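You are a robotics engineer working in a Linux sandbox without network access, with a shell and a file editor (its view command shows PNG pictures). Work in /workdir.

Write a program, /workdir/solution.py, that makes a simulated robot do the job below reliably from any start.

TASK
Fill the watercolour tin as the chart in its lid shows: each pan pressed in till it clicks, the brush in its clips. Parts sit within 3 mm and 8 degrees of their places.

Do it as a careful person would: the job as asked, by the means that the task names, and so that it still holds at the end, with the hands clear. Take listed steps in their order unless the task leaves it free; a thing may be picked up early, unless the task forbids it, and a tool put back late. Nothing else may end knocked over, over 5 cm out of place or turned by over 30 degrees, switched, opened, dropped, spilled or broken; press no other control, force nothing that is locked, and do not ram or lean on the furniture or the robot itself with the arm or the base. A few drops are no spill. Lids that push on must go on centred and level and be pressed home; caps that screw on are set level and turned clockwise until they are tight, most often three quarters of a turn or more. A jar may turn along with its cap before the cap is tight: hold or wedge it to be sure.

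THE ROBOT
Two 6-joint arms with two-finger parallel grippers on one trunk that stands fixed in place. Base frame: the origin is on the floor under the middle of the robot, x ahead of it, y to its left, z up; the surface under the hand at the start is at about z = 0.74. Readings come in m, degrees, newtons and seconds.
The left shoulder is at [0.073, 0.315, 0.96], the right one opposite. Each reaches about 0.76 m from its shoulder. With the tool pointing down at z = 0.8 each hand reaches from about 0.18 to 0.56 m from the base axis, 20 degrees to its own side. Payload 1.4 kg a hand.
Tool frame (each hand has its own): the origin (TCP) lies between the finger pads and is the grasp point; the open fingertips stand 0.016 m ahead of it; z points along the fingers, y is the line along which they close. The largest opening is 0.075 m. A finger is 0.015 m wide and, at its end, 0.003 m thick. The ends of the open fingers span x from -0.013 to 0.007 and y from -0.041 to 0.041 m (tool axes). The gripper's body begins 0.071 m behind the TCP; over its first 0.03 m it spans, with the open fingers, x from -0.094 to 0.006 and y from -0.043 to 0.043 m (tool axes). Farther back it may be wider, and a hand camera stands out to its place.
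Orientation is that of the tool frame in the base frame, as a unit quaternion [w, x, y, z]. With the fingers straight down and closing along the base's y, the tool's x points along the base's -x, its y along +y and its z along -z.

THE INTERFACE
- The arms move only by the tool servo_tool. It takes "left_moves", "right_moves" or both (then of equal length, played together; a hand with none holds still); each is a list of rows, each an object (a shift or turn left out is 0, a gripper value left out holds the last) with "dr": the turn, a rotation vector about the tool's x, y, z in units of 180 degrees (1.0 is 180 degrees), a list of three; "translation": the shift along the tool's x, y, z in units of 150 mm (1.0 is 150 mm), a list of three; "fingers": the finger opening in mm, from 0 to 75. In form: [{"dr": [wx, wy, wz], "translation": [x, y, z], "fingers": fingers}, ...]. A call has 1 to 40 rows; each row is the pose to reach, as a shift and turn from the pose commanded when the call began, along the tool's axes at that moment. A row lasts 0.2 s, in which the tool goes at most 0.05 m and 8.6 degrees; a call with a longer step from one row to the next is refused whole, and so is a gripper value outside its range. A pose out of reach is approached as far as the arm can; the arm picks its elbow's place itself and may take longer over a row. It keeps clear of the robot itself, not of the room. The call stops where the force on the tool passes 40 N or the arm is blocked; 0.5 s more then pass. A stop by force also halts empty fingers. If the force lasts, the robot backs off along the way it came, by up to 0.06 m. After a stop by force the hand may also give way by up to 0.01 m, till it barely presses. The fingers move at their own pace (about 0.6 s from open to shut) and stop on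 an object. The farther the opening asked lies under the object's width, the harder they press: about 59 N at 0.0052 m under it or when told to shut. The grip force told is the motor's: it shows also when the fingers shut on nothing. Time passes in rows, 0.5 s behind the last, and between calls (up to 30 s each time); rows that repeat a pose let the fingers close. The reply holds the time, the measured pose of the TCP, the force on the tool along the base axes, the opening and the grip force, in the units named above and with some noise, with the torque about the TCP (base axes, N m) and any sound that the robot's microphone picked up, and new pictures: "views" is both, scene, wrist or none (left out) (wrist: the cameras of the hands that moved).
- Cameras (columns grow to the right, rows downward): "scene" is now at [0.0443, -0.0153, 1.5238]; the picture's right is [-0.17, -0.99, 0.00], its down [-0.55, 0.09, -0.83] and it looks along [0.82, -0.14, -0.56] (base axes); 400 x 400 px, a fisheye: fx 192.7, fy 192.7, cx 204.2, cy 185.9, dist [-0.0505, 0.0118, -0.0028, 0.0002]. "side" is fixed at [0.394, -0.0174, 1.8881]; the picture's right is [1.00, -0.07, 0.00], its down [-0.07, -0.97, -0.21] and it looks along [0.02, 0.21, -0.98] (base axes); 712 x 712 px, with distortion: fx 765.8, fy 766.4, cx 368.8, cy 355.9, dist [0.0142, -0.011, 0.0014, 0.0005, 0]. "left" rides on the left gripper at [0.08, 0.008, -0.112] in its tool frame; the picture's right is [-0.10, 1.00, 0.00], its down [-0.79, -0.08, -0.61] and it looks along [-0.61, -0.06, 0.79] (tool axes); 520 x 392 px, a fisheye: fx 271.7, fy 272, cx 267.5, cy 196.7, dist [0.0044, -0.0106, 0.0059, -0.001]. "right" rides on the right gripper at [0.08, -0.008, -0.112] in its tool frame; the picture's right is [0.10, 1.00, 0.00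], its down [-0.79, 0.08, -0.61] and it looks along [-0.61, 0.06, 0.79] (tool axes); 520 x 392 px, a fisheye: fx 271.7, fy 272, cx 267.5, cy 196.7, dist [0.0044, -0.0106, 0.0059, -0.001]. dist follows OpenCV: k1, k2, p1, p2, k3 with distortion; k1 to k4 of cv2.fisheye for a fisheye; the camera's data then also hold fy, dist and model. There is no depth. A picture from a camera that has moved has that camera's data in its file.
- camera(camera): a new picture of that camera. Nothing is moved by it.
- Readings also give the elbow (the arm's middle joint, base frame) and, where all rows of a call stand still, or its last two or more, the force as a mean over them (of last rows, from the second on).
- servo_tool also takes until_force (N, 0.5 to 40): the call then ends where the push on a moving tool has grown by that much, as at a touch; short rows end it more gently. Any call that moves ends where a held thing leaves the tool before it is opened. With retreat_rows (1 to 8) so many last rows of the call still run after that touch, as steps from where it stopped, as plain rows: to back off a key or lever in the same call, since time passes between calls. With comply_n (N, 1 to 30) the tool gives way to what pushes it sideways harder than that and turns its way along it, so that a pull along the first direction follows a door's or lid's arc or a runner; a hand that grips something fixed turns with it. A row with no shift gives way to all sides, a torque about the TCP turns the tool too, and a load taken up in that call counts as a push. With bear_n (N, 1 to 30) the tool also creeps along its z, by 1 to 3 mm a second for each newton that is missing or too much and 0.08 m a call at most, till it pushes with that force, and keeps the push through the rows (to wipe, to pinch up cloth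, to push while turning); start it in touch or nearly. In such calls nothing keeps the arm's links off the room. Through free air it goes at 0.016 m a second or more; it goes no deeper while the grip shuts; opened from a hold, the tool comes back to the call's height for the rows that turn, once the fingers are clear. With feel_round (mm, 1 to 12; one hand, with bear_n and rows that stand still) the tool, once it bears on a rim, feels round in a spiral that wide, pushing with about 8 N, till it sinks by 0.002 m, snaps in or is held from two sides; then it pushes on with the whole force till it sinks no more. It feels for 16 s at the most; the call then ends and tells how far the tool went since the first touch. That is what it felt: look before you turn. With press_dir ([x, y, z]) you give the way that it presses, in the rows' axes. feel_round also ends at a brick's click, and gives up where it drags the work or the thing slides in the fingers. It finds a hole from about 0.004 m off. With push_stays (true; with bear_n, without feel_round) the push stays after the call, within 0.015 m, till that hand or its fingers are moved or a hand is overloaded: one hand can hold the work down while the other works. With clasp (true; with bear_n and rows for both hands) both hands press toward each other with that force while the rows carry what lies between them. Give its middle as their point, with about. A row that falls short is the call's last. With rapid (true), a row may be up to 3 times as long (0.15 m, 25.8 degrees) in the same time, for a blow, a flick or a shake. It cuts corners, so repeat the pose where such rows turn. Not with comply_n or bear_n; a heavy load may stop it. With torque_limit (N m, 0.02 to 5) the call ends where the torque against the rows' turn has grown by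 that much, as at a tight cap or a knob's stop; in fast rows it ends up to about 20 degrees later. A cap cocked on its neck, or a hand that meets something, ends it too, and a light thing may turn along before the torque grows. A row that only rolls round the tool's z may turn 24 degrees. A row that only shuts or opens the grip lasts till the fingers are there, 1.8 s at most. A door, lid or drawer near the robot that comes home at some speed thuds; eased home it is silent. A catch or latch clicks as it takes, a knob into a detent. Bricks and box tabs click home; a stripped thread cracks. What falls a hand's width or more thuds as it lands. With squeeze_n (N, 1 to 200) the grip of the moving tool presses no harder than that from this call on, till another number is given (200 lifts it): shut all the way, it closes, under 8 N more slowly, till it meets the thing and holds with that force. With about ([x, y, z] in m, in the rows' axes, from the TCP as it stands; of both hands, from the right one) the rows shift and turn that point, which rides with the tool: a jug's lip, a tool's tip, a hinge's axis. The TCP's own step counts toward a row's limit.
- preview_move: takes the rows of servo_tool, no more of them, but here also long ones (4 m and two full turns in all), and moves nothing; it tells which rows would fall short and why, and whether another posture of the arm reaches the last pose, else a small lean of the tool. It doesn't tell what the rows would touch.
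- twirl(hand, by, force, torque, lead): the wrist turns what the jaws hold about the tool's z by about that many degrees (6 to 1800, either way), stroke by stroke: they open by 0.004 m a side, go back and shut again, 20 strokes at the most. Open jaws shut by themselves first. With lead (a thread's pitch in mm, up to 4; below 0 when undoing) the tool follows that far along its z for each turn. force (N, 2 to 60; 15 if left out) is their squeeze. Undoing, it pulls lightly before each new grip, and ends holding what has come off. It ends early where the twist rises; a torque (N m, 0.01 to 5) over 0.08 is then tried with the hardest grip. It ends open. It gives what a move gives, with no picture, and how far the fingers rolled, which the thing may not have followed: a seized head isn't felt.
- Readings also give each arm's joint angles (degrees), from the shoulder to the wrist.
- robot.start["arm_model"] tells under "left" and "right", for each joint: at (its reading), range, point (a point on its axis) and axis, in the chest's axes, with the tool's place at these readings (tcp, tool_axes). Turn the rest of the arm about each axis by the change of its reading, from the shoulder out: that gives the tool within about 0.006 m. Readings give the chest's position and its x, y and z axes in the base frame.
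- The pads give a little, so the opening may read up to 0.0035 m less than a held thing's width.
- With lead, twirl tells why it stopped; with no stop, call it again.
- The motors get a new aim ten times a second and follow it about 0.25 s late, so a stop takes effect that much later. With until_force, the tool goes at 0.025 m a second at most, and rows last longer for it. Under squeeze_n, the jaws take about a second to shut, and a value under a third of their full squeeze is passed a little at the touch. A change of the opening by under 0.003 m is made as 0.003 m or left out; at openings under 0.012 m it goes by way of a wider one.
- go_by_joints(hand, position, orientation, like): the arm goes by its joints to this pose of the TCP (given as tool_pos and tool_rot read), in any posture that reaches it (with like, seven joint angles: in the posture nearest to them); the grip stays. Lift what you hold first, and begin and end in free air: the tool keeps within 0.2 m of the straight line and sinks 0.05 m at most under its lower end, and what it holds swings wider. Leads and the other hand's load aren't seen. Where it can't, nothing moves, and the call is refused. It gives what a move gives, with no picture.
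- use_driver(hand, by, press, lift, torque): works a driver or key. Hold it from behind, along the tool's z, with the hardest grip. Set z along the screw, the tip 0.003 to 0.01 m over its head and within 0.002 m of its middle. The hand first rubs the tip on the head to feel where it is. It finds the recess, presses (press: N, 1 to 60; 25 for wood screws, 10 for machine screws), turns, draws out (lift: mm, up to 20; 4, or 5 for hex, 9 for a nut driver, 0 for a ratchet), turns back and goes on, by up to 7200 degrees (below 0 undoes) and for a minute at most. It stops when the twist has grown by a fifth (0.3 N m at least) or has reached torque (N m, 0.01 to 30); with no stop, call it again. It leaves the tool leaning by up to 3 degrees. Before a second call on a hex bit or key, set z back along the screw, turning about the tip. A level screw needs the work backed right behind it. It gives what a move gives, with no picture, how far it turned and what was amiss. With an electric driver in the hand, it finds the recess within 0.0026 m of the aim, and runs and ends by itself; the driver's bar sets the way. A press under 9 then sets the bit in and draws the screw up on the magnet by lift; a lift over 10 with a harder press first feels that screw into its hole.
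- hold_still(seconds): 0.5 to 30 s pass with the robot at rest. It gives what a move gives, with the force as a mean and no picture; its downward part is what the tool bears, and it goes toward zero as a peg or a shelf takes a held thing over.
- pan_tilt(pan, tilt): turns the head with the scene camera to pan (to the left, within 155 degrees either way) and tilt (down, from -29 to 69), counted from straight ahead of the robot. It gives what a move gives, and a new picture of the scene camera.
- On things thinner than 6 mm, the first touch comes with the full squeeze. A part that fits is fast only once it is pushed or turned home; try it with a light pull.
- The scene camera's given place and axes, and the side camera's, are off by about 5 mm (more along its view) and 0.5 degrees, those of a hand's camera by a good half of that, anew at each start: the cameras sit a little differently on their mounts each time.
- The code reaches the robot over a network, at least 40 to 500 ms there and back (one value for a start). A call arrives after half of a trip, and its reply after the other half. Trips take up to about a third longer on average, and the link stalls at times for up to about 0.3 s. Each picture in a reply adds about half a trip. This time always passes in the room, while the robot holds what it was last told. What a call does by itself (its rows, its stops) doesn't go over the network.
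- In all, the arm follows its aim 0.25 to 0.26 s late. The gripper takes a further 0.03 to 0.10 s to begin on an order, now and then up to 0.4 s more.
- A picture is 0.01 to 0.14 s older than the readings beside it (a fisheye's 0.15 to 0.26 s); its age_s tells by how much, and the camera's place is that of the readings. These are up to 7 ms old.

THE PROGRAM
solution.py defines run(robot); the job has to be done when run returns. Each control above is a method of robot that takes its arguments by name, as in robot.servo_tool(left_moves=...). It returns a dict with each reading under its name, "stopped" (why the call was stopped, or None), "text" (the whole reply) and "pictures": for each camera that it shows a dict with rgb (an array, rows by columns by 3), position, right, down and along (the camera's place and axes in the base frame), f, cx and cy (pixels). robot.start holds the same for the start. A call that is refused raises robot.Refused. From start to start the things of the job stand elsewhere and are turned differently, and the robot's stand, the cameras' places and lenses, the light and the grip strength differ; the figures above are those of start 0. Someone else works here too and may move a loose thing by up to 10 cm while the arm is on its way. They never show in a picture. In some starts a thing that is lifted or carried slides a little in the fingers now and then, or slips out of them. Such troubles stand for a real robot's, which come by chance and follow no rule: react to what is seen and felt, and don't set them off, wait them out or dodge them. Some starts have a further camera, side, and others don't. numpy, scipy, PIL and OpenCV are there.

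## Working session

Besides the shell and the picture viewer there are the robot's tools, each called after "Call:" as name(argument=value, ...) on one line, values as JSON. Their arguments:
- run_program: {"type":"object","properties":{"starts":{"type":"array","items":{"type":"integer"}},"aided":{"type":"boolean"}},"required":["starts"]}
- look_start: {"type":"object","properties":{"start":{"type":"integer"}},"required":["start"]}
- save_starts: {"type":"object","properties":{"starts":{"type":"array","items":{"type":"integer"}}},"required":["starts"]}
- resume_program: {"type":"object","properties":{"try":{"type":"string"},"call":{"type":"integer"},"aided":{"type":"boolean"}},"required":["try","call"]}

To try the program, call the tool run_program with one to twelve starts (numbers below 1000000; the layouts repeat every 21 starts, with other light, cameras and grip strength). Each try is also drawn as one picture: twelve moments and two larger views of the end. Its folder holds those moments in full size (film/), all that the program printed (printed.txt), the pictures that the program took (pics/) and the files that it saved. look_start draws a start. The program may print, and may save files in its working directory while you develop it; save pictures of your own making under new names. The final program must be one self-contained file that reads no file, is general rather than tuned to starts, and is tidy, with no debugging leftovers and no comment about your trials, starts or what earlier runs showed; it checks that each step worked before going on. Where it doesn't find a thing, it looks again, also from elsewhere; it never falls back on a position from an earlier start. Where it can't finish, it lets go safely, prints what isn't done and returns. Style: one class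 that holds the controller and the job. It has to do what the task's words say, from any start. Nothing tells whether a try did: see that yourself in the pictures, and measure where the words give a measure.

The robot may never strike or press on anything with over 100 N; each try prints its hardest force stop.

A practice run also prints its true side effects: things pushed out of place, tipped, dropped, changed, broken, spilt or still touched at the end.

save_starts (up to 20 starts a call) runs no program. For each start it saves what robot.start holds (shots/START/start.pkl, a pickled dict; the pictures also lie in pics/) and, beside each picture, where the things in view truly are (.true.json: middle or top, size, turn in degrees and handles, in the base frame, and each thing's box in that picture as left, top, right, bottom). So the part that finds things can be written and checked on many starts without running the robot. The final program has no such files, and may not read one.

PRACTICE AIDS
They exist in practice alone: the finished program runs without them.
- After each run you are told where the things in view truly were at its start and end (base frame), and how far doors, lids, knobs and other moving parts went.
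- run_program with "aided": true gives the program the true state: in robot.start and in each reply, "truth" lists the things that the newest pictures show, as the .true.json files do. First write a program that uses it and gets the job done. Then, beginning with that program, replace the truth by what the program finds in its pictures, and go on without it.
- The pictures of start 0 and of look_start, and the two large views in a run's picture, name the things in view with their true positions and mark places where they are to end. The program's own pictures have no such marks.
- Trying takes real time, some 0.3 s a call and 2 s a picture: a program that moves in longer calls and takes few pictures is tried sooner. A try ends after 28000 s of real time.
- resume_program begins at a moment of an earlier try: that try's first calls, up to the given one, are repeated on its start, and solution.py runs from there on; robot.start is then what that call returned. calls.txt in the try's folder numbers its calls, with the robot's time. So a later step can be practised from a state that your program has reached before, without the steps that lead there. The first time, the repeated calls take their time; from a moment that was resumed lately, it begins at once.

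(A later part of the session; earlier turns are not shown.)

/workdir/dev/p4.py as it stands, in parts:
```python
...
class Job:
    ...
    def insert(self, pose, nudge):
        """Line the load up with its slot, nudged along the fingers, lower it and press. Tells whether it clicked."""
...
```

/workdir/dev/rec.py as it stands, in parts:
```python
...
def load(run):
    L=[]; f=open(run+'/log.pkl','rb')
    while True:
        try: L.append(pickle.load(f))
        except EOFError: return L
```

```bash
cd /workdir; cat dev/p3.py
```

```text
from p2 import *


# ---------------------------------------------------------------- colours

# Each material: its colour beside the table's wood, and its spread in saturation, hue and brightness.
MATERIALS = {
    "yellow": ((267, 219, 52), (0.09, 0.02, 0.25)),
    "orange": ((252, 148, 76), (0.075, 0.017, 0.15)),
    "red": ((220, 68, 60), (0.1, 0.025, 0.25)),
    "purple": ((125, 76, 154), (0.065, 0.025, 0.3)),
    "blue": ((66, 87, 170), (0.1, 0.025, 0.3)),
    "green": ((60, 137, 70), (0.1, 0.035, 0.3)),
    "brown": ((153, 95, 62), (0.055, 0.013, 0.17)),
    "black": ((62, 57, 50), (0.06, 0.025, 0.3)),
    "pink": ((266, 163, 188), (0.035, 0.018, 0.22)),
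    "turquoise": ((62, 160, 150), (0.09, 0.025, 0.33)),
    "white": ((185, 171, 150), (0.05, 0.014, 0.33)),
    "wood": ((199, 160, 108), (0.028, 0.013, 0.35)),
}
NAMES = list(MATERIALS)
BLACK, WHITE, WOOD = map(NAMES.index, ("black", "white", "wood"))
SHADES, SPREADS = (np.array(column, np.float32) for column in zip(*MATERIALS.values()))
WORK_AREA = np.array([(0.26, -0.4), (0.66, 0.5)])


def tone(rgb):
    """Chroma (a complex number) and brightness of colours."""
    r, g, b = np.moveaxis(np.maximum(rgb, 0) + 8, -1, 0)
    return (r - g + 1j * (r + g - 2 * b) / 1.732) / (r + g + b), np.log(np.maximum(np.maximum(r, g), b))


def unlikeness(rgb):
    """How unlike each material colours are, as a negative log likelihood."""
    (chroma, level), (own_chroma, own_level) = tone(rgb[..., None, :]), tone(SHADES)
    off = (chroma - own_chroma) * (np.abs(own_chroma) / own_chroma)
    level = level - own_level
    level[..., BLACK] = np.maximum(level[..., BLACK], 0)
    square = (off.real / SPREADS[:, 0]) ** 2 + (off.imag / SPREADS[:, 1]) ** 2 + (level / SPREADS[:, 2]) ** 2
    return 5 * np.log1p(square / 7) + np.log(SPREADS.prod(1) / SPREADS[WOOD].prod())


def classify(view):
    """Add to the view the gain that gives the wood its usual colour, and each pixel's odds for each material."""
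    points = grid(*np.linspace(*WORK_AREA, 50).T, [TABLE])
    uv = project(view, points)
    seen = in_sight(view, uv)
    near = np.argsort(norm(points[seen] - place(view.pose)))[:1200]
    colours = sample(view.rgb, uv[seen][near]).astype(np.float32)
    warm = colours[colours[:, 0] > 1.45 * colours[:, 2] + 10]
    view.gain = SHADES[WOOD] / np.median(warm, 0) if len(warm) > 20 else np.ones(3, np.float32)
    likely = np.exp(-unlikeness(cv2.GaussianBlur(view.rgb * view.gain, (0, 0), 0.7)))
    view.odds = (255 * likely / (likely.sum(-1, keepdims=True) + 1e-4)).astype(np.uint8)


def evidence(view, materials):
    """A map from -1 to 1 of whether a pixel shows one of the materials; 0 where the view is masked."""
    return (view.odds[..., materials].sum(-1, dtype=np.float32) / 127.5 - 1) * view.free


def far_edge(view):
    """How far ahead the table's wood ends."""
    ahead = np.arange(0.45, 0.75, 0.003)
    wood = sample(evidence(view, [WOOD]), project(view, grid(ahead, np.arange(-0.4, 0.45, 0.01), [TABLE])))
    wood = wood.reshape(len(ahead), -1).mean(1)
    return ahead[np.argmin(np.convolve(wood, [1, 1, 1, 0, -1, -1, -1], "valid")) + 3]


def paint_costs(view, poses):
    """How much worse than the best one each paint explains the patch at each pose, lit like the white beside it."""
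    spots = grid((-0.004, 0, 0.004), (-0.003, 0, 0.003), [0])
    uv = project(view, apply(poses[:, None] @ shift([(0, 0, 0), (0, -0.0235, 0)]), spots))
    patch, white = np.median(sample(view.rgb, uv), 2).swapaxes(0, 1) * view.gain
    costs = unlikeness(patch * (225 / white.mean(1, keepdims=True).clip(110, 280)))[:, :WHITE]
    return np.minimum(costs - costs.min(1, keepdims=True), 8) * in_sight(view, uv).all((1, 2))[:, None]


def search_tin(view, count=4):
    """The poses on the table at which a tin would best explain the colours in the view, best first."""
    border = lambda x, y, z: np.vstack([grid(np.linspace(-x, x, 9), (-y, y), [z]),
                                        grid((-x, x), np.linspace(-y, y, 5)[1:-1], [z])])
    outside = border(0.113, 0.056, 0.006)
    parts = [grid(np.linspace(-0.092, 0.092, 8), (-0.035, -0.018, 0.034), [FLOOR]),
             grid(WELL_X, [WELL_Y], [FLOOR]), border(0.1015, 0.0445, 0.012), outside[outside[:, 1] < 0.05],
             apply(CARD, grid(np.linspace(-0.09, 0.09, 7), (0.015, 0.033, 0.08), [0])), place(SQUARES)]
    solid, paint = list(range(WOOD)), list(range(WHITE))
    maps = {side: [evidence(view, m) for m in materials] for side, materials in (
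        (True, ([WHITE], solid, solid, [WOOD], [WHITE], paint)),
        (False, ([WHITE, BLACK], solid, solid, [WOOD], [BLACK], [BLACK])))}

    def score(places, blur):
        poses = shift(places * (1, 1, 0) + TABLE * UP) @ spin(2, places[:, 2])
        card = poses @ CARD
        facing = (unit(place(view.pose) - place(card)) * card[:, :3, 2]).sum(1)
        sums = np.zeros((len(parts), len(places)))
        for side, images in maps.items():
            these = (facing > 0) == side
            seen = (inverse(view.pose) @ poses[these]).astype(np.float32)
            for row, points, image in zip(sums, parts, images):
                row[these] = sample(cv2.GaussianBlur(image, (0, 0), blur), pixels(view, apply(seen, points))).sum(1)
        return poses, sums[:4].sum(0) + sums[4:].sum(0) * np.minimum(2 * np.abs(facing), 1)

    per_metre = view.focal[0] / (place(view.pose)[2] - TABLE)
    places = grid(np.arange(0.28, 0.63, 0.016), np.arange(-0.28, 0.29, 0.016), np.arange(0, 360, 12) * DEG)
    total, best = score(places, 0.005 * per_metre)[1], []
    for _ in range(count):
        at = places[total.argmax()]
        total[(norm(places[:, :2] - at[:2]) < 0.05) & (np.cos(places[:, 2] - at[2]) > 0.7)] = -np.inf
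        for size in (0.005, 0.0025, 0.0012):
            around = at + grid(*[range(-3, 4)] * 3) * (size, size, 10 * size)
            poses, near = score(around, 0.5 * size * per_metre)
            at = around[near.argmax()]
        best.append((near.max(), poses[near.argmax()]))
    return [pose for _, pose in sorted(best, key=lambda item: -item[0])]


# ---------------------------------------------------------------- the pans

PAN = np.array([0.0095, 0.015, 0.006])
BOARD = 0.008
CORNERS = grid((-1, 1), (-1, 1), (-1, 1))
FACES = np.array([[0, 1, 3, 2], [4, 6, 7, 5], [0, 4, 5, 1], [2, 3, 7, 6], [0, 2, 6, 4], [1, 5, 7, 3]])
PAN_BODY = CORNERS * (0.0094, 0.0149, 0.005) - (0, 0, 0.001) - 0.0004 * CORNERS * (CORNERS[:, 2:] < 0) * (1, 1, 0)
PAN_PAINT = CORNERS * (0.0083, 0.0141, 0.001) + (0, 0, 0.005)
LEANS = np.array([(0, 0), (0, 20), (25, 0), (47, 0), (22, 16), (22, -16), (90, 0), (90, 18), (90, -18), (180, 0),
                  (0, 90)]) * DEG
ATTITUDES = (spin(2, np.arange(0, 360, 15) * DEG) @ (spin(0, LEANS[:, 1]) @ spin(1, LEANS[:, 0]))[:, None])


def face_cover(corners, directions, blur):
    """How much each face of a box (corners in the camera's frame) covers each direction."""
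    faces = corners[..., FACES, :]
    outward = np.cross(faces[..., 1, :] - faces[..., 0, :], faces[..., 2, :] - faces[..., 0, :])
    facing = (outward * faces[..., 0, :]).sum(-1) < 0
    borders = unit(np.cross(np.roll(faces[facing], -1, -2), faces[facing])) * (0.85 / blur)
    inside = np.tanh(borders.astype(np.float32) @ directions.T.astype(np.float32))
    covered = np.zeros(facing.shape + (len(directions),), np.float32)
    covered[facing] = np.maximum(inside[:, :2] + inside[:, 2:], 0).prod(1) / 4
    return covered


def pan_layers(poses, directions, blur):
    """How much the body's six faces, the paint's sides and the paint's top cover each direction."""
    body, paint = (face_cover(apply(poses, box), directions, blur) for box in (PAN_BODY, PAN_PAINT))
    body[:, 5] = np.maximum(body[:, 5] - paint.sum(1), 0)
    paint *= (np.maximum(1 - body.sum(1), 0) / np.maximum(paint.sum(1), 1e-3)).clip(0, 1)[:, None]
    return np.concatenate([body, paint[:, :4].sum(1, keepdims=True), paint[:, 5:]], 1)


def pan_patch(view, poses, image):
    """The pixels in and around pans (camera frame): directions, colours, and sectors for the background."""
    outline = pixels(view, apply(poses, CORNERS * PAN)).reshape(-1, 2)
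    mask = np.zeros_like(view.free)
    hull = cv2.convexHull(np.round(outline).astype(np.int32))
    cv2.fillConvexPoly(mask, hull, 1)
    cv2.polylines(mask, [hull], True, 1, 7)
    rows, columns = np.nonzero(mask & view.free)
    uv = np.stack([columns, rows], 1)
    bearing = np.arctan2(*(uv - outline.mean(0)).T) * 6 / np.pi
    sectors = np.maximum(1 - np.abs((bearing - np.arange(12)[:, None] + 6) % 12 - 6), 0)
    return rays(view, uv), image[rows, columns] * view.gain, sectors.astype(np.float32)


def draw_pan(patch, poses, blur):
    """Draw a pan at each pose, each face in the colour that fits best. Gives misfits, colours and areas."""
    directions, seen, sectors = patch
    layers = pan_layers(poses, directions, blur)
    layers = np.concatenate([layers, sectors * np.maximum(1 - layers.sum(1, keepdims=True), 0)], 1)
    colours = np.linalg.solve(layers @ layers.swapaxes(1, 2) + 0.01 * np.eye(20, dtype=np.float32), layers @ seen)
    return (layers.swapaxes(1, 2) @ colours - seen).reshape(len(poses), -1), colours, layers.sum(-1)


def fit_pan(view, guess, spread, blurs=(1.6, 0.6)):
    """The pose near the guess at which a drawn pan matches the picture; spread is along the pan's own axes."""
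    start = pose = inverse(view.pose) @ guess
    for blur in blurs:
        patch = pan_patch(view, pose, cv2.GaussianBlur(view.rgb, (0, 0), blur))
        if len(patch[0]) < 80:
            break
        x, _ = least_squares(lambda x: draw_pan(patch, pose @ twist(x), np.hypot(blur, 0.75) / view.focal[0])[0],
                             [2e-3] * 3 + [1e-4] * 3, spread, untwist(inverse(start) @ pose), 40.0)
        pose = pose @ twist(x)
    return view.pose @ pose


def judge_pans(view, poses):
    """Sightings of a pan at each pose: how badly it fits, how much of it shows and what its colour is."""
    seen = inverse(view.pose) @ poses
    patch = pan_patch(view, seen, cv2.GaussianBlur(view.rgb, (0, 0), 0.6))
    misfits, colours, areas = draw_pan(patch, seen, 0.95 / view.focal[0])
    plain = np.sum((patch[1] - patch[1].mean(0)) ** 2) + 1 if len(patch[1]) else 1
    sightings = []
    for pose, local, misfit, colour, area in zip(poses, seen, misfits, colours, areas + 1e-6):
        outline = cv2.convexHull(pixels(view, apply(local, CORNERS * PAN)).astype(np.float32))
        paint = area[6:8] @ colour[6:8] / area[6:8].sum()
        as_other = unlikeness(colour)
        wooden = (as_other[8:, WOOD] < as_other[8:].min(1) + 1.5) & (area[8:] > 0.5)
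        light = np.quantile(colour[8:][wooden].sum(1), 0.8) / SHADES[WOOD].sum() if wooden.any() else 1
        as_paint = unlikeness(paint / np.clip(light, 0.6, 1.4) ** 0.6)
        if as_paint.argmin() in (BLACK, WHITE):
            rimmed = colour[5].sum() > 1.4 * paint.sum() and (pose[2, 2] > 0.5 or paint.max() < 55)
            as_paint[BLACK] = as_paint.min() + (0 if rimmed else 4)
        stray = np.clip(as_other[:6, [BLACK, WHITE]].min(1) - as_other[:6, :WHITE].min(1), 0, 4) @ area[:6]
        bare = np.clip(as_paint[:WHITE].min() - as_paint.min(), 0, 4)
        _, axis, angle = resting(pose)
        unusual = (angle > DEG) + (axis == 1) + 2 * (pose[2, 2] < -0.5)
        misfit = np.sum(misfit ** 2) / plain * (1 + (stray + bare * area[6:8].sum()) / area[:8].sum())
        sightings.append(SimpleNamespace(
            view=view, pose=pose, misfit=misfit, cost=np.log(misfit + 0.003) + 0.17 * unusual, paint=area[6:8].sum(),
            shown=area[:8].sum() / cv2.contourArea(outline) / 0.9,
            wood=wooden @ area[8:] / area[8:].sum(),
            colour=np.minimum(as_paint[:WHITE] - as_paint[:WHITE].min(), 8)
            * np.clip(area[7] / 150 - 0.3, 0, 1) * (1 - bare / 4)))
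    return sightings


def resting(pose):
    """The pose turned so that the axis nearest to the vertical is vertical; that axis, and the angle turned."""
    axis = np.abs(pose[2, :3]).argmax()
    up = pose[:3, axis] * np.sign(pose[2, axis])
    angle = np.arccos(min(up[2], 1))
    turn = Rotation.from_rotvec(unit(np.cross(up, UP)) * angle).as_matrix()
    return frame(turn @ pose[:3, :3], place(pose)), axis, angle


def refit_pan(view, pose, turn=0.2):
    """Fit a pan from a pose; one that lies flat stays so."""
    _, axis, angle = resting(pose)
    return fit_pan(view, pose, np.r_[np.where((np.arange(3) == axis) | (angle > DEG), turn, 1e-5), [0.004] * 3])


def best_pan(view, guesses):
    """The best sighting from any of the guesses."""
    fits = [fit_pan(view, guess, [0.2] * 3 + [0.004] * 3) for guess in guesses]
    best = min(judge_pans(view, np.array(fits)), key=lambda sighting: sighting.misfit).pose
    starts = [resting(best)[0]] + [resting(fit)[0] for fit in fits if abs(fit[2, 0]) > 0.9][:1]
    starts += [start @ spin(1, np.pi) for start in starts if abs(start[2, 0]) > 0.9][-1:]
    fits = [refit_pan(view, start) for start in starts + [best]]
    fits = [fit for fit in fits if not DEG < resting(fit)[2] < 12 * DEG]
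    return min(judge_pans(view, np.array(fits)), key=lambda sighting: sighting.cost)


def is_pan(sighting):
    return sighting.shown > 0.6 and sighting.wood > 0.65 and sighting.misfit < 0.08 + min(sighting.paint / 1200, 0.13)


def track_paint(view, guess, paint, spread):
    """Fit the outline of a pan's paint. Gives the pose and the number of edge points that fit."""
    rgb, tint = cv2.GaussianBlur(view.rgb * view.gain / SHADES[WHITE], (0, 0), 0.6), SHADES[paint] / SHADES[WHITE]
    pale = rgb.min(2)
    dull = pale if paint == BLACK else 1 - rgb @ unit(tint - tint.mean())
    start = pose = inverse(view.pose) @ guess
    half = PAN_PAINT[-1]
    for reach in (6, 3, 2, 1.5):
        eye, found = place(inverse(pose)), []
        for out in np.array([(1, 0, 0), (-1, 0, 0), (0, 1, 0), (0, -1, 0)]):
            middle = half * (out + UP) - 0.002 * UP * (eye @ out > half @ np.abs(out))
            along = 0.85 * half * np.cross(UP, out)
            edges = edge_points([(middle - along, middle + along, out, 10)])
            uv, normals = edge_normals(view, pose, edges)
            offset, contrast = find_edges(pale if eye @ out > 0.04 else dull, uv, normals, reach)
            found.append((edges[0], uv + offset[:, None] * normals, normals, contrast > 0.04))
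        points, uv, normals, clear = map(np.concatenate, zip(*found))
        clear &= in_sight(view, uv - 2.5 * normals)

        def residuals(x):
            return ((pixels(view, apply(pose @ twist(x), points)) - uv) * normals).sum(-1) * clear * 0.45

        x, _ = least_squares(residuals, [1e-4] * 3 + [1e-5] * 3, spread, untwist(inverse(start) @ pose), reach / 6)
        good = clear & (np.abs(residuals(x)) < 0.4)
        pose = pose @ twist(x)
    return SimpleNamespace(pose=view.pose @ pose, count=good.sum())


def turn_between(a, b):
    """The angle between two attitudes of a pan, which looks the same turned end for end."""
    return norm(untwist(inverse(a) @ b @ spin(2, [0, np.pi]))[:, :3]).min()


def fuse(sightings):
    """The attitude that suits the latest sightings best, at the point nearest to all their lines of sight."""
    sightings = sightings[-4:]
    attitudes = []
    for sighting in sorted(sightings, key=lambda s: norm(place(s.pose) - place(s.view.pose)) / s.shown ** 2):
        if all(turn_between(sighting.pose, other) > 9 * DEG for other in attitudes):
            attitudes.append(sighting.pose)
    options = [[s if turn_between(s.pose, attitude) < 9 * DEG else
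                judge_pans(s.view, refit_pan(s.view, frame(attitude[:3, :3], place(s.pose)), 0.02)[None])[0]
                for s in sightings] for attitude in attitudes]
    best = np.argmin([sum(s.cost for s in option) for option in options])
    weights, points = [], [place(s.pose) for s in options[best]]
    for s, point in zip(sightings, points):
        line = point - place(s.view.pose)
        weights.append(np.linalg.inv(np.eye(3) * (0.008 * norm(line)) ** 2 + np.outer(line, line) * 0.022 ** 2))
    point = np.linalg.solve(sum(weights), sum(w @ p for w, p in zip(weights, points)))
    return frame(attitudes[best][:3, :3], point), options[best]


def guess_pans(view, point, paint_map, white_map):
    """For each way of lying, the pose near a point that covers most paint and white; the best few, with scores."""
    seen = inverse(view.pose) @ shift(point)
    step = 0.0016 * view.focal[0] / norm(place(seen))
    centre = pixels(view, place(seen))
    uv, moves = centre + step * grid(range(-12, 13), range(-12, 13)), step * grid(range(-5, 6), range(-5, 6))
    layers = pan_layers((seen @ ATTITUDES).reshape(-1, 4, 4), rays(view, uv), 0.4 * step / view.focal[0])
    scores = sum(part.sum(1) @ sample(image, uv + moves[:, None]).T
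                 for part, image in ((layers[:, 6:], paint_map), (layers[:, :6], white_map))).reshape(len(LEANS), -1)
    guesses = []
    for lean in np.argsort(-scores.max(1)):
        yaw, move = divmod(scores[lean].argmax(), len(moves))
        guesses.append((scores[lean].max(), shift(on_level(view, centre + moves[move], point[2])) @ ATTITUDES[lean, yaw]))
    return guesses


def on_level(view, uv, height):
    """The points at a height that show at pixels uv."""
    direction = rays(view, uv) @ view.pose[:3, :3].T
    return place(view.pose) + direction * ((height - place(view.pose)[2]) / np.minimum(direction[..., 2:], -1e-3))


def find_pans(view, wanted):
    """The pans that the view shows at the places for which wanted(points) holds."""
    white_map = np.maximum(evidence(view, [WHITE]), -0.6)
    seeds = []
    for k in range(WHITE + 1):
        blob = cv2.GaussianBlur(view.odds[..., k] * view.free / np.float32(255), (0, 0), 4)
        rows, columns = np.nonzero((blob > 0.35) & (blob >= cv2.dilate(blob, np.ones((15, 15)))))
        points = on_level(view, np.stack([columns, rows], 1), TABLE + 0.015)
        near = wanted(points) & (norm(points - place(view.pose)) < 0.36)
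        seeds += [(k, point) for point in points[near]]
    found = []
    for k, point in seeds:
        if any(norm(point - place(pan.pose)) < 0.014 for pan in found):
            continue
        guesses = guess_pans(view, point - 0.005 * UP, evidence(view, [k] if k < WHITE else list(range(WHITE))), white_map)
        if guesses[0][0] < 45 or any(norm(place(guesses[0][1]) - place(pan.pose)) < 0.008 for pan in found):
            continue
        pan = best_pan(view, [pose for _, pose in guesses[:3]])
        if is_pan(pan):
            found.append(pan)
    return found


# ---------------------------------------------------------------- the brush

BRUSH = np.array([0.066, 0.0045, 0.0045])
FERRULE = 0.036


def track_brush(view, guess, spread):
    """Fit the red handle's outline. Gives the pose (x to the tip), and the numbers of side points and ends that fit."""
    image = cv2.GaussianBlur(view.rgb @ (view.gain * np.float32([1, -1.35, 0])) + 100, (0, 0), 0.7)
    start = pose = inverse(view.pose) @ guess
    along = np.linspace(-0.062, FERRULE - 0.003, 25)
    radius = np.interp(along, (-0.066, -0.048), (0.0028, 0.0042))
    for reach in (8, 5, 3, 2, 1.5):
        eye = place(inverse(pose))
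        near = unit(eye * (0, 1, 1))
        side, x = np.cross((1, 0, 0), near), np.eye(3)[0]
        edges = [(a * x + s * r * side, x, -s * side) for a, r in zip(along, radius) for s in (-1, 1)]
        for s in (-0.001, 0, 0.001):
            edges += [(-0.066 * x + np.sign(eye[0] + 0.066) * 0.0027 * near + s * side, side, x),
                      (FERRULE * x + 0.004 * near + s * side, side, -x)]
        edges = np.array(edges).transpose(1, 0, 2)
        uv, normals = edge_normals(view, pose, edges)
        offset, contrast = find_edges(image, uv, normals, reach)
        clear = in_sight(view, uv + 2 * normals) & in_sight(view, uv - 2 * normals) & (contrast > 0.04)

        def residuals(step):
            moved = pixels(view, apply(pose @ twist(step), edges[0])) - uv
            return ((moved * normals).sum(-1) - offset) * clear

        step, _ = least_squares(residuals, [1e-4] * 3 + [1e-5] * 3, spread, untwist(inverse(start) @ pose), reach / 2)
        good = clear & (np.abs(residuals(step)) < 1.2)
        pose = pose @ twist(step)
    return SimpleNamespace(pose=view.pose @ pose, sides=good[:50].sum(), ends=int(good[50::2].any()) + int(good[51::2].any()))


def find_brush(view, wanted):
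    """The brush, if the view shows all its handle at a place for which wanted(points) holds."""
    red = evidence(view, [NAMES.index("red")])
    rows, columns = np.nonzero(red[::3, ::3] > 0)
    seeds = on_level(view, 3 * np.stack([columns, rows], 1), TABLE + 0.015)
    seeds = seeds[wanted(seeds) & (norm(seeds - place(view.pose)) < 0.36)]
    if not len(seeds):
        return None
    poses = (shift(seeds)[:, None] @ spin(2, np.arange(0, 360, 4) * DEG)).reshape(-1, 4, 4)
    seen = (inverse(view.pose) @ poses).astype(np.float32)
    parts = ((grid(np.linspace(-0.06, 0.032, 12), (-0.002, 0.002), [0]), red),
             (grid(np.linspace(-0.055, 0.03, 5), (-0.009, 0.009), [0]), -red),
             (grid((-0.074, 0.043), [0, 0], [0]), -red), (grid((0.042, 0.048), [0], [0]), evidence(view, [WHITE])),
             (grid((0.056, 0.059), [0], [0]), evidence(view, [NAMES.index("brown")])))
    scores = sum(sample(image, pixels(view, apply(seen, points))).sum(1) for points, image in parts)
    fit = track_brush(view, poses[scores.argmax()], (1e-5, 1e-5, 0.1, 0.01, 0.01, 0.01))
    return fit if scores.max() > 22 and fit.sides > 40 and fit.ends == 2 else None
```

```bash
cd /workdir; cat dev/dbg.py dev/wrapper.py dev/rl.py dev/show.py dev/tr.py dev/ed.py
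```

```text
import time,sys,functools
from p4 import *
import rec
np.set_printoptions(suppress=True,linewidth=220,precision=1)
PN='gamboge cadmium crimson mauve cobalt viridian umber lampblack'.split(); PN=[n+' pan' for n in PN]+['travel brush']
LOG=None
class Dbg(Job):
    def __init__(s,r):
        super().__init__(r); s.T={}; s.tag=''; s.slot=None; s.t0=time.process_time()
        r.hook=lambda:dict(qc={h:v.copy() for h,v in s.aim.items()},tag=s.tag,state=s.state.copy(),mount=dict(s.mount),hand=s.hand,slot=s.slot,held=s.load.held.copy() if s.load else None,seated=set(s.seated))
    def say(s,*a): print('%3d'%s.robot.n,*a,flush=True,file=LOG)
    def truth(s,n):
        s.T.update({t['name']:t for t in s.reply.get('truth',[])}); return s.T.get(n)
    def err(s,pose):
        t=s.truth(PN[s.slot])
        return '' if not t else 'err %s tilt %.0f/%d'%((place(pose)-t['centre'])*1e3,np.degrees(np.arccos(np.clip(pose[2,2],-1,1))),t['tilt'])
    def rel(s):
        t,w=s.truth(PN[s.slot]),s.truth('watercolour tin')
        if not t or not w: return ''
        T=shift([*w['centre'][:2],TABLE])@spin(2,w['yaw']*DEG)@GOALS[s.slot]
        return 'true %s yaw %d tilt %d'%(apply(inverse(T),[t['centre']])[0]*1e3,(t['yaw']-w['yaw']+90)%180-90,t['tilt'])
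    def play(s,*a,**k):
        try: super().play(*a,**k)
        finally:
            s.truth('')
            if s.reply.get('heard'): s.say('   heard',s.reply['heard'])
            f=s.reply[s.hand+'_contact_force']
            if s.tag=='press' or norm(f)>12: s.say('   F',f,s.tag,s.reply[s.hand+'_tool_pos'][2],s.rel() if s.load else '')
    def prepare(s):
        s.tag='prep'; super().prepare(); s.say('edge %.3f'%s.edge,'tin',s.state[-3:]*(1e3,1e3,1/DEG),'chart',s.colours(),np.sort(s.chart,1)[:,1].min(),'cpu %.0f'%(time.process_time()-s.t0))
        for h in s.base: s.say(h,s.state[ARM_STATE[h]]/ARM_UNITS)
        s.say(' '.join('%s%d:%.0f(%.0f,%.0f)'%(NAMES[p.colour.argmin()][:3],len(p.sightings),np.sort(p.colour)[1]-p.colour.min(),*place(p.pose)[:2]*1e3) for p in s.pans),'brush',s.brush and place(s.brush.pose)*1e3)
    def plan(s,thing,slot,*a):
        p=super().plan(thing,slot,*a); q=s.reach(p.hand,p.pose@p.grasp); g=(p.pose@p.grasp)
        s.say('  plan',p.hand,'final' if p.final else 'stop','%.1f'%p.cost,'pitch %.0f'%np.degrees(-np.arcsin(g[2,0])),'w %.0f'%(width(thing,p.grasp)*1e3),q/DEG); return p
    def fetch(s,slot,thing):
        s.slot=slot; s.tag='fetch'; s.say('FETCH',PN[slot],'t=%.0f'%s.reply['time']); super().fetch(slot,thing); s.say('  held',place(s.load.held)*1e3,'gap',s.reply[s.hand+'_finger_gap'])
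    def deliver(s):
        s.tag='deliver'; super().deliver(); s.say('  DONE' if s.slot in s.seated else '  left',PN[s.slot],s.rel())
    def measure(s,thing,view):
        s.truth(''); super().measure(thing,view); s.say('  meas',s.err(thing.pose),'misfit %.3f'%thing.sightings[-1].misfit if thing is not s.brush and thing.sightings else '')
    def track_load(s,view):
        super().track_load(view); t=s.truth(PN[s.slot]); T=s.tool(s.hand); l=s.load
        s.say('  load',place(l.held)*1e3,'turn',untwist(l.held@inverse(l.grasped))[:3]/DEG,*(['true',apply(inverse(T),[t['centre']])[0]*1e3,'tilt %.0f/%d'%(np.degrees(np.arccos(np.clip((T@l.held)[2,2],-1,1))),t['tilt'])] if t else []))
    def settle(s,goal):
        s.ns+=1; q=s.joints(s.hand); super().settle(goal); s.say('    settle',np.array2string((goal-q)/DEG,precision=2),np.array2string((s.joints(s.hand)-goal)/DEG,precision=2))
    def line_up(s,target,held,hover,slack):
        s.ns=0; super().line_up(target,held,hover,slack); P=s.tool(s.hand)@held; s.goal=target
        G=s.tool(s.hand,s.sunk(s.joints(s.hand),held,target[2,3]+hover-.004))@held
        s.say('  line %.0f n%d'%(hover*1e3,s.ns),(place(G)-place(target))[:2]*1e3,'z %.1f'%((P[2,3]-target[2,3])*1e3),untwist(inverse(target)@P)[:3]/DEG)
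    def sink(s,target,held):
        n=s.robot.n; super().sink(target,held); P=s.tool(s.hand)@held
        s.say('  sink n%d'%(s.robot.n-n),(place(P)-place(target))*1e3,s.rel() if s.load else '')
    def press(s):
        s.tag='press'
        try: return super().press()
        finally: s.tag='deliver'
    def see_tin(s,view,search=False):
        a=s.tin; r=super().see_tin(view,search)
        if r is None and (search or s.tag=='deliver'): s.say('  no tin',search)
        elif norm(place(a)-place(s.tin))>.004: s.say('  tin moved',(place(s.tin)-place(a))*1e3)
        return r
    def take_stock(s,view,around=None):
        n=len(s.pans); super().take_stock(view,around)
        if s.tag!='prep' and (around is None or len(s.pans)!=n): s.say('  stock',place(view.pose)*1e3,['%s(%.0f,%.0f)'%(NAMES[p.colour.argmin()][:3],*place(p.pose)[:2]*1e3) for p in s.pans[n:]])
    def recover(s): s.tag='recover'; s.say('RECOVER'); super().recover()
def run(robot):
    global LOG
    import p4,traceback
    LOG=open('dbg.txt','w')
    j=Dbg(rec.Rec(robot)); p4.print=j.say
    try: j.run()
    except Exception: LOG.write(traceback.format_exc()); print(traceback.format_exc()[-300:])
    j.say('t=%.0f cpu %.0f'%(j.reply['time'],time.process_time()-j.t0)); print('seated',sorted(j.seated),'tries',j.tries)
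import sys,os; sys.path.insert(0,'/workdir/dev'); os.environ['OPENBLAS_NUM_THREADS']='1'
import dbg
def run(robot): dbg.run(robot)
import sys,glob; sys.path.insert(0,'/workdir/dev')
from p4 import *
import rec,pickle
from show import sheet
np.set_printoptions(suppress=True,linewidth=220,precision=1,sign=' ')
PN=[n+' pan' for n in 'gamboge cadmium crimson mauve cobalt viridian umber lampblack'.split()]+['travel brush']
def tinpose(t): return shift([*t['centre'][:2],TABLE])@spin(2,t['yaw']*DEG)
def replay(run,want=lambda x:True):
    """yield (n, job, view, note, truth) for each hand picture"""
    L=rec.load(run); T={}
    class R: start=L[0][2]
    j=Job(R)
    for n,(name,kw,r,x) in enumerate(L[:-1]):
        T={**T,**{t['name']:t for t in r.get('truth',[])}}
        if not x or x.get('hand') not in r['pictures'] or not want(x): continue
        y=L[n+1][3]
        if not y: continue
        j.reply=rec.unpack(r); j.hand=x['hand']; j.aim=y['qc']; j.state=y['state']; j.mount=y['mount']; j.seated=x['seated']
        yield n,j,j.view(),x,T
def overlay(v,pts,s=3,box=(110,230,190,350),col=(0,255,255)):
    im=cv2.resize(v.rgb,None,fx=s,fy=s,interpolation=cv2.INTER_CUBIC)
    for u in project(v,np.array(pts)): cv2.circle(im,tuple(np.round((u+.5)*s-.5).astype(int).tolist()),1,col,-1)
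    return np.ascontiguousarray(im[box[0]*s:box[1]*s,box[2]*s:box[3]*s])
import sys; sys.path.insert(0,'/workdir/dev')
import rec,cv2,numpy as np
def pic(L,n):
    r=rec.unpack(L[n][2]); return next(iter(r['pictures'].values()))['rgb']
def sheet(ims,cols,name='m1.png'):
    while len(ims)%cols: ims.append(np.zeros_like(ims[0]))
    cv2.imwrite('/workdir/dev/'+name,np.vstack([np.hstack(ims[i:i+cols]) for i in range(0,len(ims),cols)])[...,::-1])
if __name__=='__main__':
    L=rec.load('/workdir/runs/'+sys.argv[1]); ims=[]; mode=sys.argv[2]
    for n in map(int,sys.argv[3:]):
        im=pic(L,n)
        if mode=='z': im=cv2.resize(im[110:280,170:370],None,fx=2,fy=2,interpolation=cv2.INTER_CUBIC)
        im=np.ascontiguousarray(im); cv2.putText(im,str(n),(3,14),0,.5,(255,0,255),1); ims.append(im)
    sheet(ims,3)
import sys; sys.path.insert(0,'/workdir/dev')
from p4 import *
import rec
np.set_printoptions(suppress=True,linewidth=220,precision=1,sign=' ')
L=rec.load('/workdir/runs/'+sys.argv[1]); a,b=map(int,sys.argv[2:4]); T={}; last=''
for n in range(min(b,len(L))):
    T.update({t['name']:t for t in L[n][2].get('truth',[])})
    if n<a or 'watercolour tin' not in T: continue
    w=T['watercolour tin']; W=shift([*w['centre'][:2],TABLE])@spin(2,w['yaw']*DEG); line='tin %s %d'%(w['centre'],w['yaw'])
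    for key in sys.argv[4:]:
        t=[v for k,v in T.items() if key in k and 'board' not in k][0]; line+=' | %s %s y%d t%d'%(key,apply(inverse(W),[t['centre']])[0]*1e3,(t['yaw']-w['yaw']+90)%180-90,t['tilt'])
    if line!=last: print(n,L[n][3].get('tag'),line)
    last=line
class F:
    def __init__(s,name): s.name='/workdir/dev/'+name; s.s=open(s.name).read()
    def sub(s,a,b):
        assert s.s.count(a)==1,(s.s.count(a),a); s.s=s.s.replace(a,b); return s
    def between(s,a,b,new):
        assert s.s.count(a)==1,(s.s.count(a),a)
        i=s.s.index(a); k=s.s.index(b,i+1); s.s=s.s[:i]+new+s.s[k:]; return s
    def save(s): open(s.name,'w').write(s.s)
```

```bash
cd /workdir; awk '$1>=100 && $1<=260' runs/023_start29/dbg.txt | grep -v settle | cut -c1-170 | head -130
```

```text
101   load [ 2.8  0.  16.5] turn [0.  2.3 0. ] true [ 3.2 -0.4 15.2] tilt 3/1
104 Trying again: stopped in row 9 (right hand): the held thing left the tool; the commanded pose is now the measured one
104 RECOVER
106   plan right final 0.8 pitch 8 w 30 [ 39.5  56.2 -21.6 -43.5   5.   31.1]
108 Trying again: the fingers do not hold the thing
108 RECOVER
110 FETCH gamboge pan t=261
110   plan left final 3.8 pitch 20 w 30 [-51.6  73.1 -55.  -29.9 -16.7 -54.2]
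113   plan left final 3.4 pitch 20 w 30 [-51.7  72.8 -54.4 -30.3 -16.5 -54. ]
115   meas err [-0.4 -0.2 -0.2] tilt 0/0 misfit 0.088
120   line 9 n5 [-2.6 -0. ] z 7.1 [0.6 0.4 0.2]
121   meas err [-0.4  0.7 -0.1] tilt 0/0 misfit 0.163
128   line 4 n7 [ 0.1 -0.6] z 2.1 [0.7 0.8 0.2]
129   sink n1 [-1.1 -1.  -1.6] 
130   held [ 2.5  0.  16.3] gap 0.0288
130   plan left final 2.6 pitch 20 w 30 [-51.5  72.1 -52.6 -31.6 -16.9 -54.1]
133   load [ 2.  -0.2 16.7] turn [-0.1  3.6  0.1] true [ 2.2  0.3 17.5] tilt 18/16
133   plan left final 2.9 pitch 24 w 30 [-50.3  68.2 -44.3 -37.6 -20.2 -54.6]
135   load [ 2.1  0.  16.7] turn [-0.   3.7  0. ] true [ 3.3  0.6 17.1] tilt 2/3
141   line 16 n6 [-0.9  0. ] z 14.5 [0.1 0.7 0.2]
142   load [ 2.1  0.  16.7] turn [-0.   3.6  0. ] true [ 4.6  0.6 17.5] tilt 1/4
147   line 8 n5 [-0.2 -1.2] z 8.4 [0.1 1.1 0.2]
148   load [ 2.  -0.4 16.8] turn [-0.   3.4  0.1] true [ 3.7  1.  17.6] tilt 1/4
156   line 8 n8 [-0.7 -0.9] z 6.8 [0.2 0.7 0.2]
159   sink n3 [-0.6 -1.5  3.1] true [-2.8 -5.6  4. ] yaw 2 tilt 3
160    F [-2.3, 2.4, 14.0] press 0.7717 true [-2.8 -5.6  4. ] yaw 2 tilt 3
161    F [-1.7, 2.1, 19.8] press 0.7701 true [-3.7 -6.   4. ] yaw 2 tilt 3
162    F [-2.2, 1.9, 24.4] press 0.7671 true [-3.7 -6.   4. ] yaw 2 tilt 3
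163    F [-1.7, 2.2, 24.6] press 0.7666 true [-3.7 -6.   4. ] yaw 2 tilt 2
164    F [-0.9, 1.6, 2.3] press 0.7738 true [-3.7 -6.   4. ] yaw 2 tilt 2
166   load [ 1.7  0.2 16.7] turn [-0.  4.  0.] true [ 5.1  0.7 17.6] tilt 2/1
170   line 16 n4 [-1.4  1.5] z 14.8 [ 0.2 -0.5  0.3]
171   load [ 1.8 -0.7 16.9] turn [-0.   4.4  0.1] true [ 4.1  1.3 16. ] tilt 1/2
173   line 8 n2 [ 0.6 -0.3] z 7.9 [-0.3 -0.3  0.4]
174   load [ 1.8 -0.7 16.8] turn [-0.   4.2  0.1] true [ 3.9  0.2 17.4] tilt 0/2
178   line 8 n4 [0.3 0.2] z 8.3 [-0.4 -0.6  0.2]
179   sink n1 [-2.7 -0.8  0.2] true [ 0.5 -0.1  1. ] yaw 0 tilt 1
180    F [-2.7, 3.7, 9.3] press 0.7688 true [-0.4 -0.5  1. ] yaw 0 tilt 1
181    F [-0.7, 0.5, 20.3] press 0.7671 true [-0.4 -0.5  1. ] yaw 0 tilt 1
182    F [-2.4, 1.3, 21.8] press 0.7656 true [-0.4 -0.5  0. ] yaw 0 tilt 1
183    F [-1.4, 3.3, 25.6] press 0.7635 true [-0.4 -0.5  0. ] yaw 0 tilt 1
184    F [-3.3, 5.4, 1.4] press 0.7721 true [-0.4 -0.5  2. ] yaw 0 tilt 1
186   load [ 1.9 -0.4 16.9] turn [-0.   4.5  0.1] true [ 4.9  0.3 17.4] tilt 2/1
189   line 16 n3 [-0.2 -0.6] z 16.3 [0.2 0.8 0.3]
190   load [ 1.9 -0.8 17.1] turn [-0.   4.7  0.1] true [ 2.8  0.8 17. ] tilt 1/3
195   line 8 n5 [ 0.8 -0.4] z 9.1 [-0.   0.7  0.2]
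196   load [ 1.9 -0.8 17. ] turn [-0.   4.4  0.1] true [ 2.9  0.5 17.2] tilt 1/3
196   line 8 n0 [ 0.3 -0.4] z 9.4 [0.  1.  0.3]
198   sink n2 [-1.6 -1.7  0.9] true [ 0.5 -0.1  1. ] yaw 0 tilt 3
199    F [-1.9, 2.5, 11.2] press 0.7684 true [ 0.5 -0.1  1. ] yaw 0 tilt 3
200    F [0.3, -0.4, 17.5] press 0.7669 true [ 0.5 -0.1  1. ] yaw 0 tilt 3
201    F [-2.9, 3.8, 22.5] press 0.7656 true [ 0.5 -0.1  1. ] yaw 0 tilt 3
202    F [0.5, -0.2, 25.6] press 0.763 true [ 0.5 -0.1  1. ] yaw 0 tilt 3
203    F [-5.1, 3.8, 1.8] press 0.7711 true [ 0.5 -0.1  2. ] yaw 0 tilt 3
205   load [ 1.9 -0.5 16.9] turn [-0.   4.3  0.1] true [ 5.4  1.1 17. ] tilt 2/3
206   line 16 n1 [0.7 1. ] z 19.2 [-0.3  0.5  0.4]
207   load [ 1.9 -0.8 17. ] turn [-0.   4.4  0.1] true [ 3.6  1.6 16.3] tilt 1/3
214   line 8 n7 [ 0.2 -1.2] z 10.6 [-0.3  0.5  0.1]
215   load [ 1.9 -0.8 17. ] turn [-0.   4.3  0.1] true [ 3.8  1.4 16.8] tilt 1/3
217   line 8 n2 [-0.8  0.1] z 10.6 [-0.   0.4  0.2]
218   sink n1 [-1.5  1.   0.6] true [0.2 0.8 1. ] yaw 0 tilt 2
219    F [-4.8, 5.6, 10.8] press 0.7686 true [0.2 0.8 1. ] yaw 0 tilt 2
220    F [-3.4, 3.1, 16.9] press 0.7669 true [-0.7  0.4  1. ] yaw 0 tilt 1
221    F [0.1, 0.2, 21.6] press 0.7643 true [-0.7  0.4  0. ] yaw 0 tilt 1
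222    F [-1.7, 1.1, 24.5] press 0.7633 true [-0.7  0.4  0. ] yaw 0 tilt 1
223    F [-0.1, 1.8, 4.1] press 0.7705 true [-0.7  0.4  0. ] yaw 0 tilt 1
224   left gamboge pan true [ 3.5  7.2 11. ] yaw 1 tilt 2
224   plan left stop 6.0 pitch 25 w 30 [-32.7  25.2  39.2 -78.7 -20.4 -53.3]
227   load [ 1.6  0.2 16.2] turn [-0.   0.5  0. ] true [ 1.3 -0.3 17.3] tilt 20/22
227   no tin False
227   plan left stop 5.6 pitch 21 w 30 [-34.7  26.1  37.  -75.8 -16.9 -52.1]
229   line 8 n1 [-1.9  0.1] z 6.7 [-0.1  0.   0.3]
230   sink n1 [-5.2  1.6 -0. ] true [194.3 149.   -5. ] yaw 22 tilt 3
234   no tin False
234   left gamboge pan true [194.2 152.2  -5. ] yaw 23 tilt 0
234 FETCH crimson pan t=586
234   plan left final 1.9 pitch 15 w 30 [-49.1  66.3 -42.  -32.4 -13.1 -58.9]
236   plan left final 1.7 pitch 10 w 30 [-50.6  70.9 -51.  -25.7  -8.6 -57.9]
238   meas err [ 0.2 -0.7 -0.3] tilt 0/0 misfit 0.060
246   line 10 n8 [-0.2 -0.1] z 7.2 [-0.2 -0.4 -0.1]
247   meas err [ 0.9 -0.9 -0.2] tilt 0/0 misfit 0.076
255   line 4 n8 [-1.4 -0.6] z 0.1 [-0.2 -0.1  0. ]
255   sink n0 [-1.3 -0.6  0.1] 
256   held [ 1.1 -0.  17.6] gap 0.0288
256   plan left final 1.3 pitch 10 w 30 [-50.4  70.4 -50.1 -26.1  -8.8 -58.1]
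259   load [ 0.4 -0.4 17.6] turn [-0.   1.3  0. ] true [ 1.8  0.8 15.6] tilt 9/9
259   plan left final 1.2 pitch 11 w 30 [-49.9  68.5 -46.2 -28.5 -10.  -59. ]
```

```bash
cd /workdir; cat dev/rec.py; ls runs/023_start29; python - <<'E'
import sys; sys.path.insert(0,'dev')
import rec
L=rec.load('runs/023_start29')
for n in (186,187,188):
    print(n,L[n][0],L[n][2]['text'][:1200]); print()
E
```

```text
import pickle,cv2,numpy as np,copy,time
def pack(r):
    r=dict(r); P={}
    for k,p in (r.get('pictures') or {}).items():
        p=dict(p); p['png']=cv2.imencode('.png',p.pop('rgb'),[cv2.IMWRITE_PNG_COMPRESSION,1])[1]; P[k]=p
    r['pictures']=P; return r
def unpack(r):
    r=dict(r); r['pictures']={k:dict(p,rgb=cv2.imdecode(p['png'],1)) for k,p in r['pictures'].items()}; return r
class Rec:
    def __init__(s,robot,strip=False):
        s.r=robot; s.Refused=robot.Refused; s.f=open('log.pkl','wb'); s.n=0; s.strip=strip; s.note={}; s.hook=None
        pickle.dump(('start',{},pack(robot.start),{}),s.f); s.start=robot.start; s.last=robot.start
    def __getattr__(s,name):
        def call(**kw):
            try: r=getattr(s.r,name)(**kw)
            except s.Refused as e:
                pickle.dump((name,kw,{'refused':str(e),'pictures':{}},{}),s.f); s.n+=1; raise
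            s.n+=1; s.last=r; pickle.dump((name,kw,pack(r),s.hook() if s.hook else {}),s.f); s.f.flush(); return r
        return call
def load(run):
    L=[]; f=open(run+'/log.pkl','rb')
    while True:
        try: L.append(pickle.load(f))
        except EOFError: return L
calls.txt
dbg.txt
film
film.png
log.pkl
pics
printed.txt
solution.py
186 servo_tool time: 465.8
left_tool_pos: [0.3828, -0.1292, 0.79]
left_tool_rot: [0.113, 0.795, 0.571, -0.171]
left_contact_force: [4.3, -3.8, -1.1]
left_mean force: [4.53, -4.48, -1.38]
left_moment: [-0.01, -0.09, 0.0]
left_finger_gap: 0.0288
left_finger_force: 59.9
left_joint angles: [50.5, 65.2, 0.0, 47.3, 55.1, 69.5, -55.9]
left_elbow: [0.2249, 0.0999, 1.0709]
right_tool_pos: [0.2475, -0.4698, 0.9699]
right_tool_rot: [0.011, 0.367, 0.93, -0.007]
right_contact_force: [0.3, -0.9, -0.4]
right_mean force: [0.55, -1.09, 0.35]
right_moment: [-0.03, 0.03, 0.03]
right_finger_gap: 0.0
right_finger_force: 45.3
right_joint angles: [-42.1, 4.1, 0.0, 102.4, 72.0, 90.3, 1.0]
right_elbow: [0.0889, -0.3258, 1.2229]
left joints allow a turn about the tool's z of: [60.0, -180.0]
chest position: [0.0001, -0.0001, 0.96]
chest axes: [[1.0, 0.0, 0.0], [0.0, 1.0, 0.0], [0.0, 0.0, 1.0]]
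head pan, tilt: [-0.1, 62.0]

187 servo_tool time: 470.0
left_tool_pos: [0.3924, -0.1329, 0.7862]
left_tool_rot: [0.137, 0.792, 0.567, -0.181]
left_contact_force: [3.7, -3.6, -0.5]
left_moment: [-0.01, 0.01, -0.08]
left_finger_gap: 0.0288
left_finger_force: 60.0
left_joint angles: [49.5, 64.9, 0.0, 49.4, 51.0, 68.0, -56.3]
left_elbow: [0.228, 0.1029, 1.072]
right_tool_pos: [0.2475, -0.4698, 0.9699]
right_tool_rot: [0.011, 0.367, 0.93, -0.007]
right_contact_force: [0.4, -0.1, -0.2]
right_moment: [-0.02, -0.02, 0.04]
right_finger_gap: 0.0
right_finger_force: 45.7
right_joint angles: [-42.1, 4.1, 0.0, 102.4, 72.0, 90.3, 1.0]
right_elbow: [0.0889, -0.3258, 1.2229]
left joints allow a turn about the tool's z of: [60.0, -180.0]
chest position: [0.0001, -0.0001, 0.96]
chest axes: [[1.0, 0.0, 0.0], [0.0, 1.0, 0.0], [0.0, 0.0, 1.0]]
head pan, tilt: [-0.1, 62.0]

188 servo_tool time: 473.4
left_tool_pos: [0.388, -0.1316, 0.7863]
left_tool_rot: [0.129, 0.79, 0.568, -0.188]
left_contact_force: [3.0, -3.8, -0.3]
left_moment: [0.06, 0.06, -0.07]
left_finger_gap: 0.0288
left_finger_force: 60.0
left_joint angles: [49.5, 64.9, 0.0, 49.3, 52.0, 67.3, -56.2]
left_elbow: [0.228, 0.1029, 1.072]
right_tool_pos: [0.2475, -0.4698, 0.9699]
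right_tool_rot: [0.011, 0.368, 0.93, -0.007]
right_contact_force: [0.5, -0.1, -0.5]
right_moment: [0.0, 0.02, 0.02]
right_finger_gap: 0.0
right_finger_force: 45.5
right_joint angles: [-42.1, 4.1, 0.0, 102.5, 72.0, 90.3, 1.0]
right_elbow: [0.0889, -0.3258, 1.2229]
left joints allow a turn about the tool's z of: [60.0, -180.0]
chest position: [0.0001, -0.0001, 0.96]
chest axes: [[1.0, 0.0, 0.0], [0.0, 1.0, 0.0], [0.0, 0.0, 1.0]]
head pan, tilt: [-0.1, 62.0]
```

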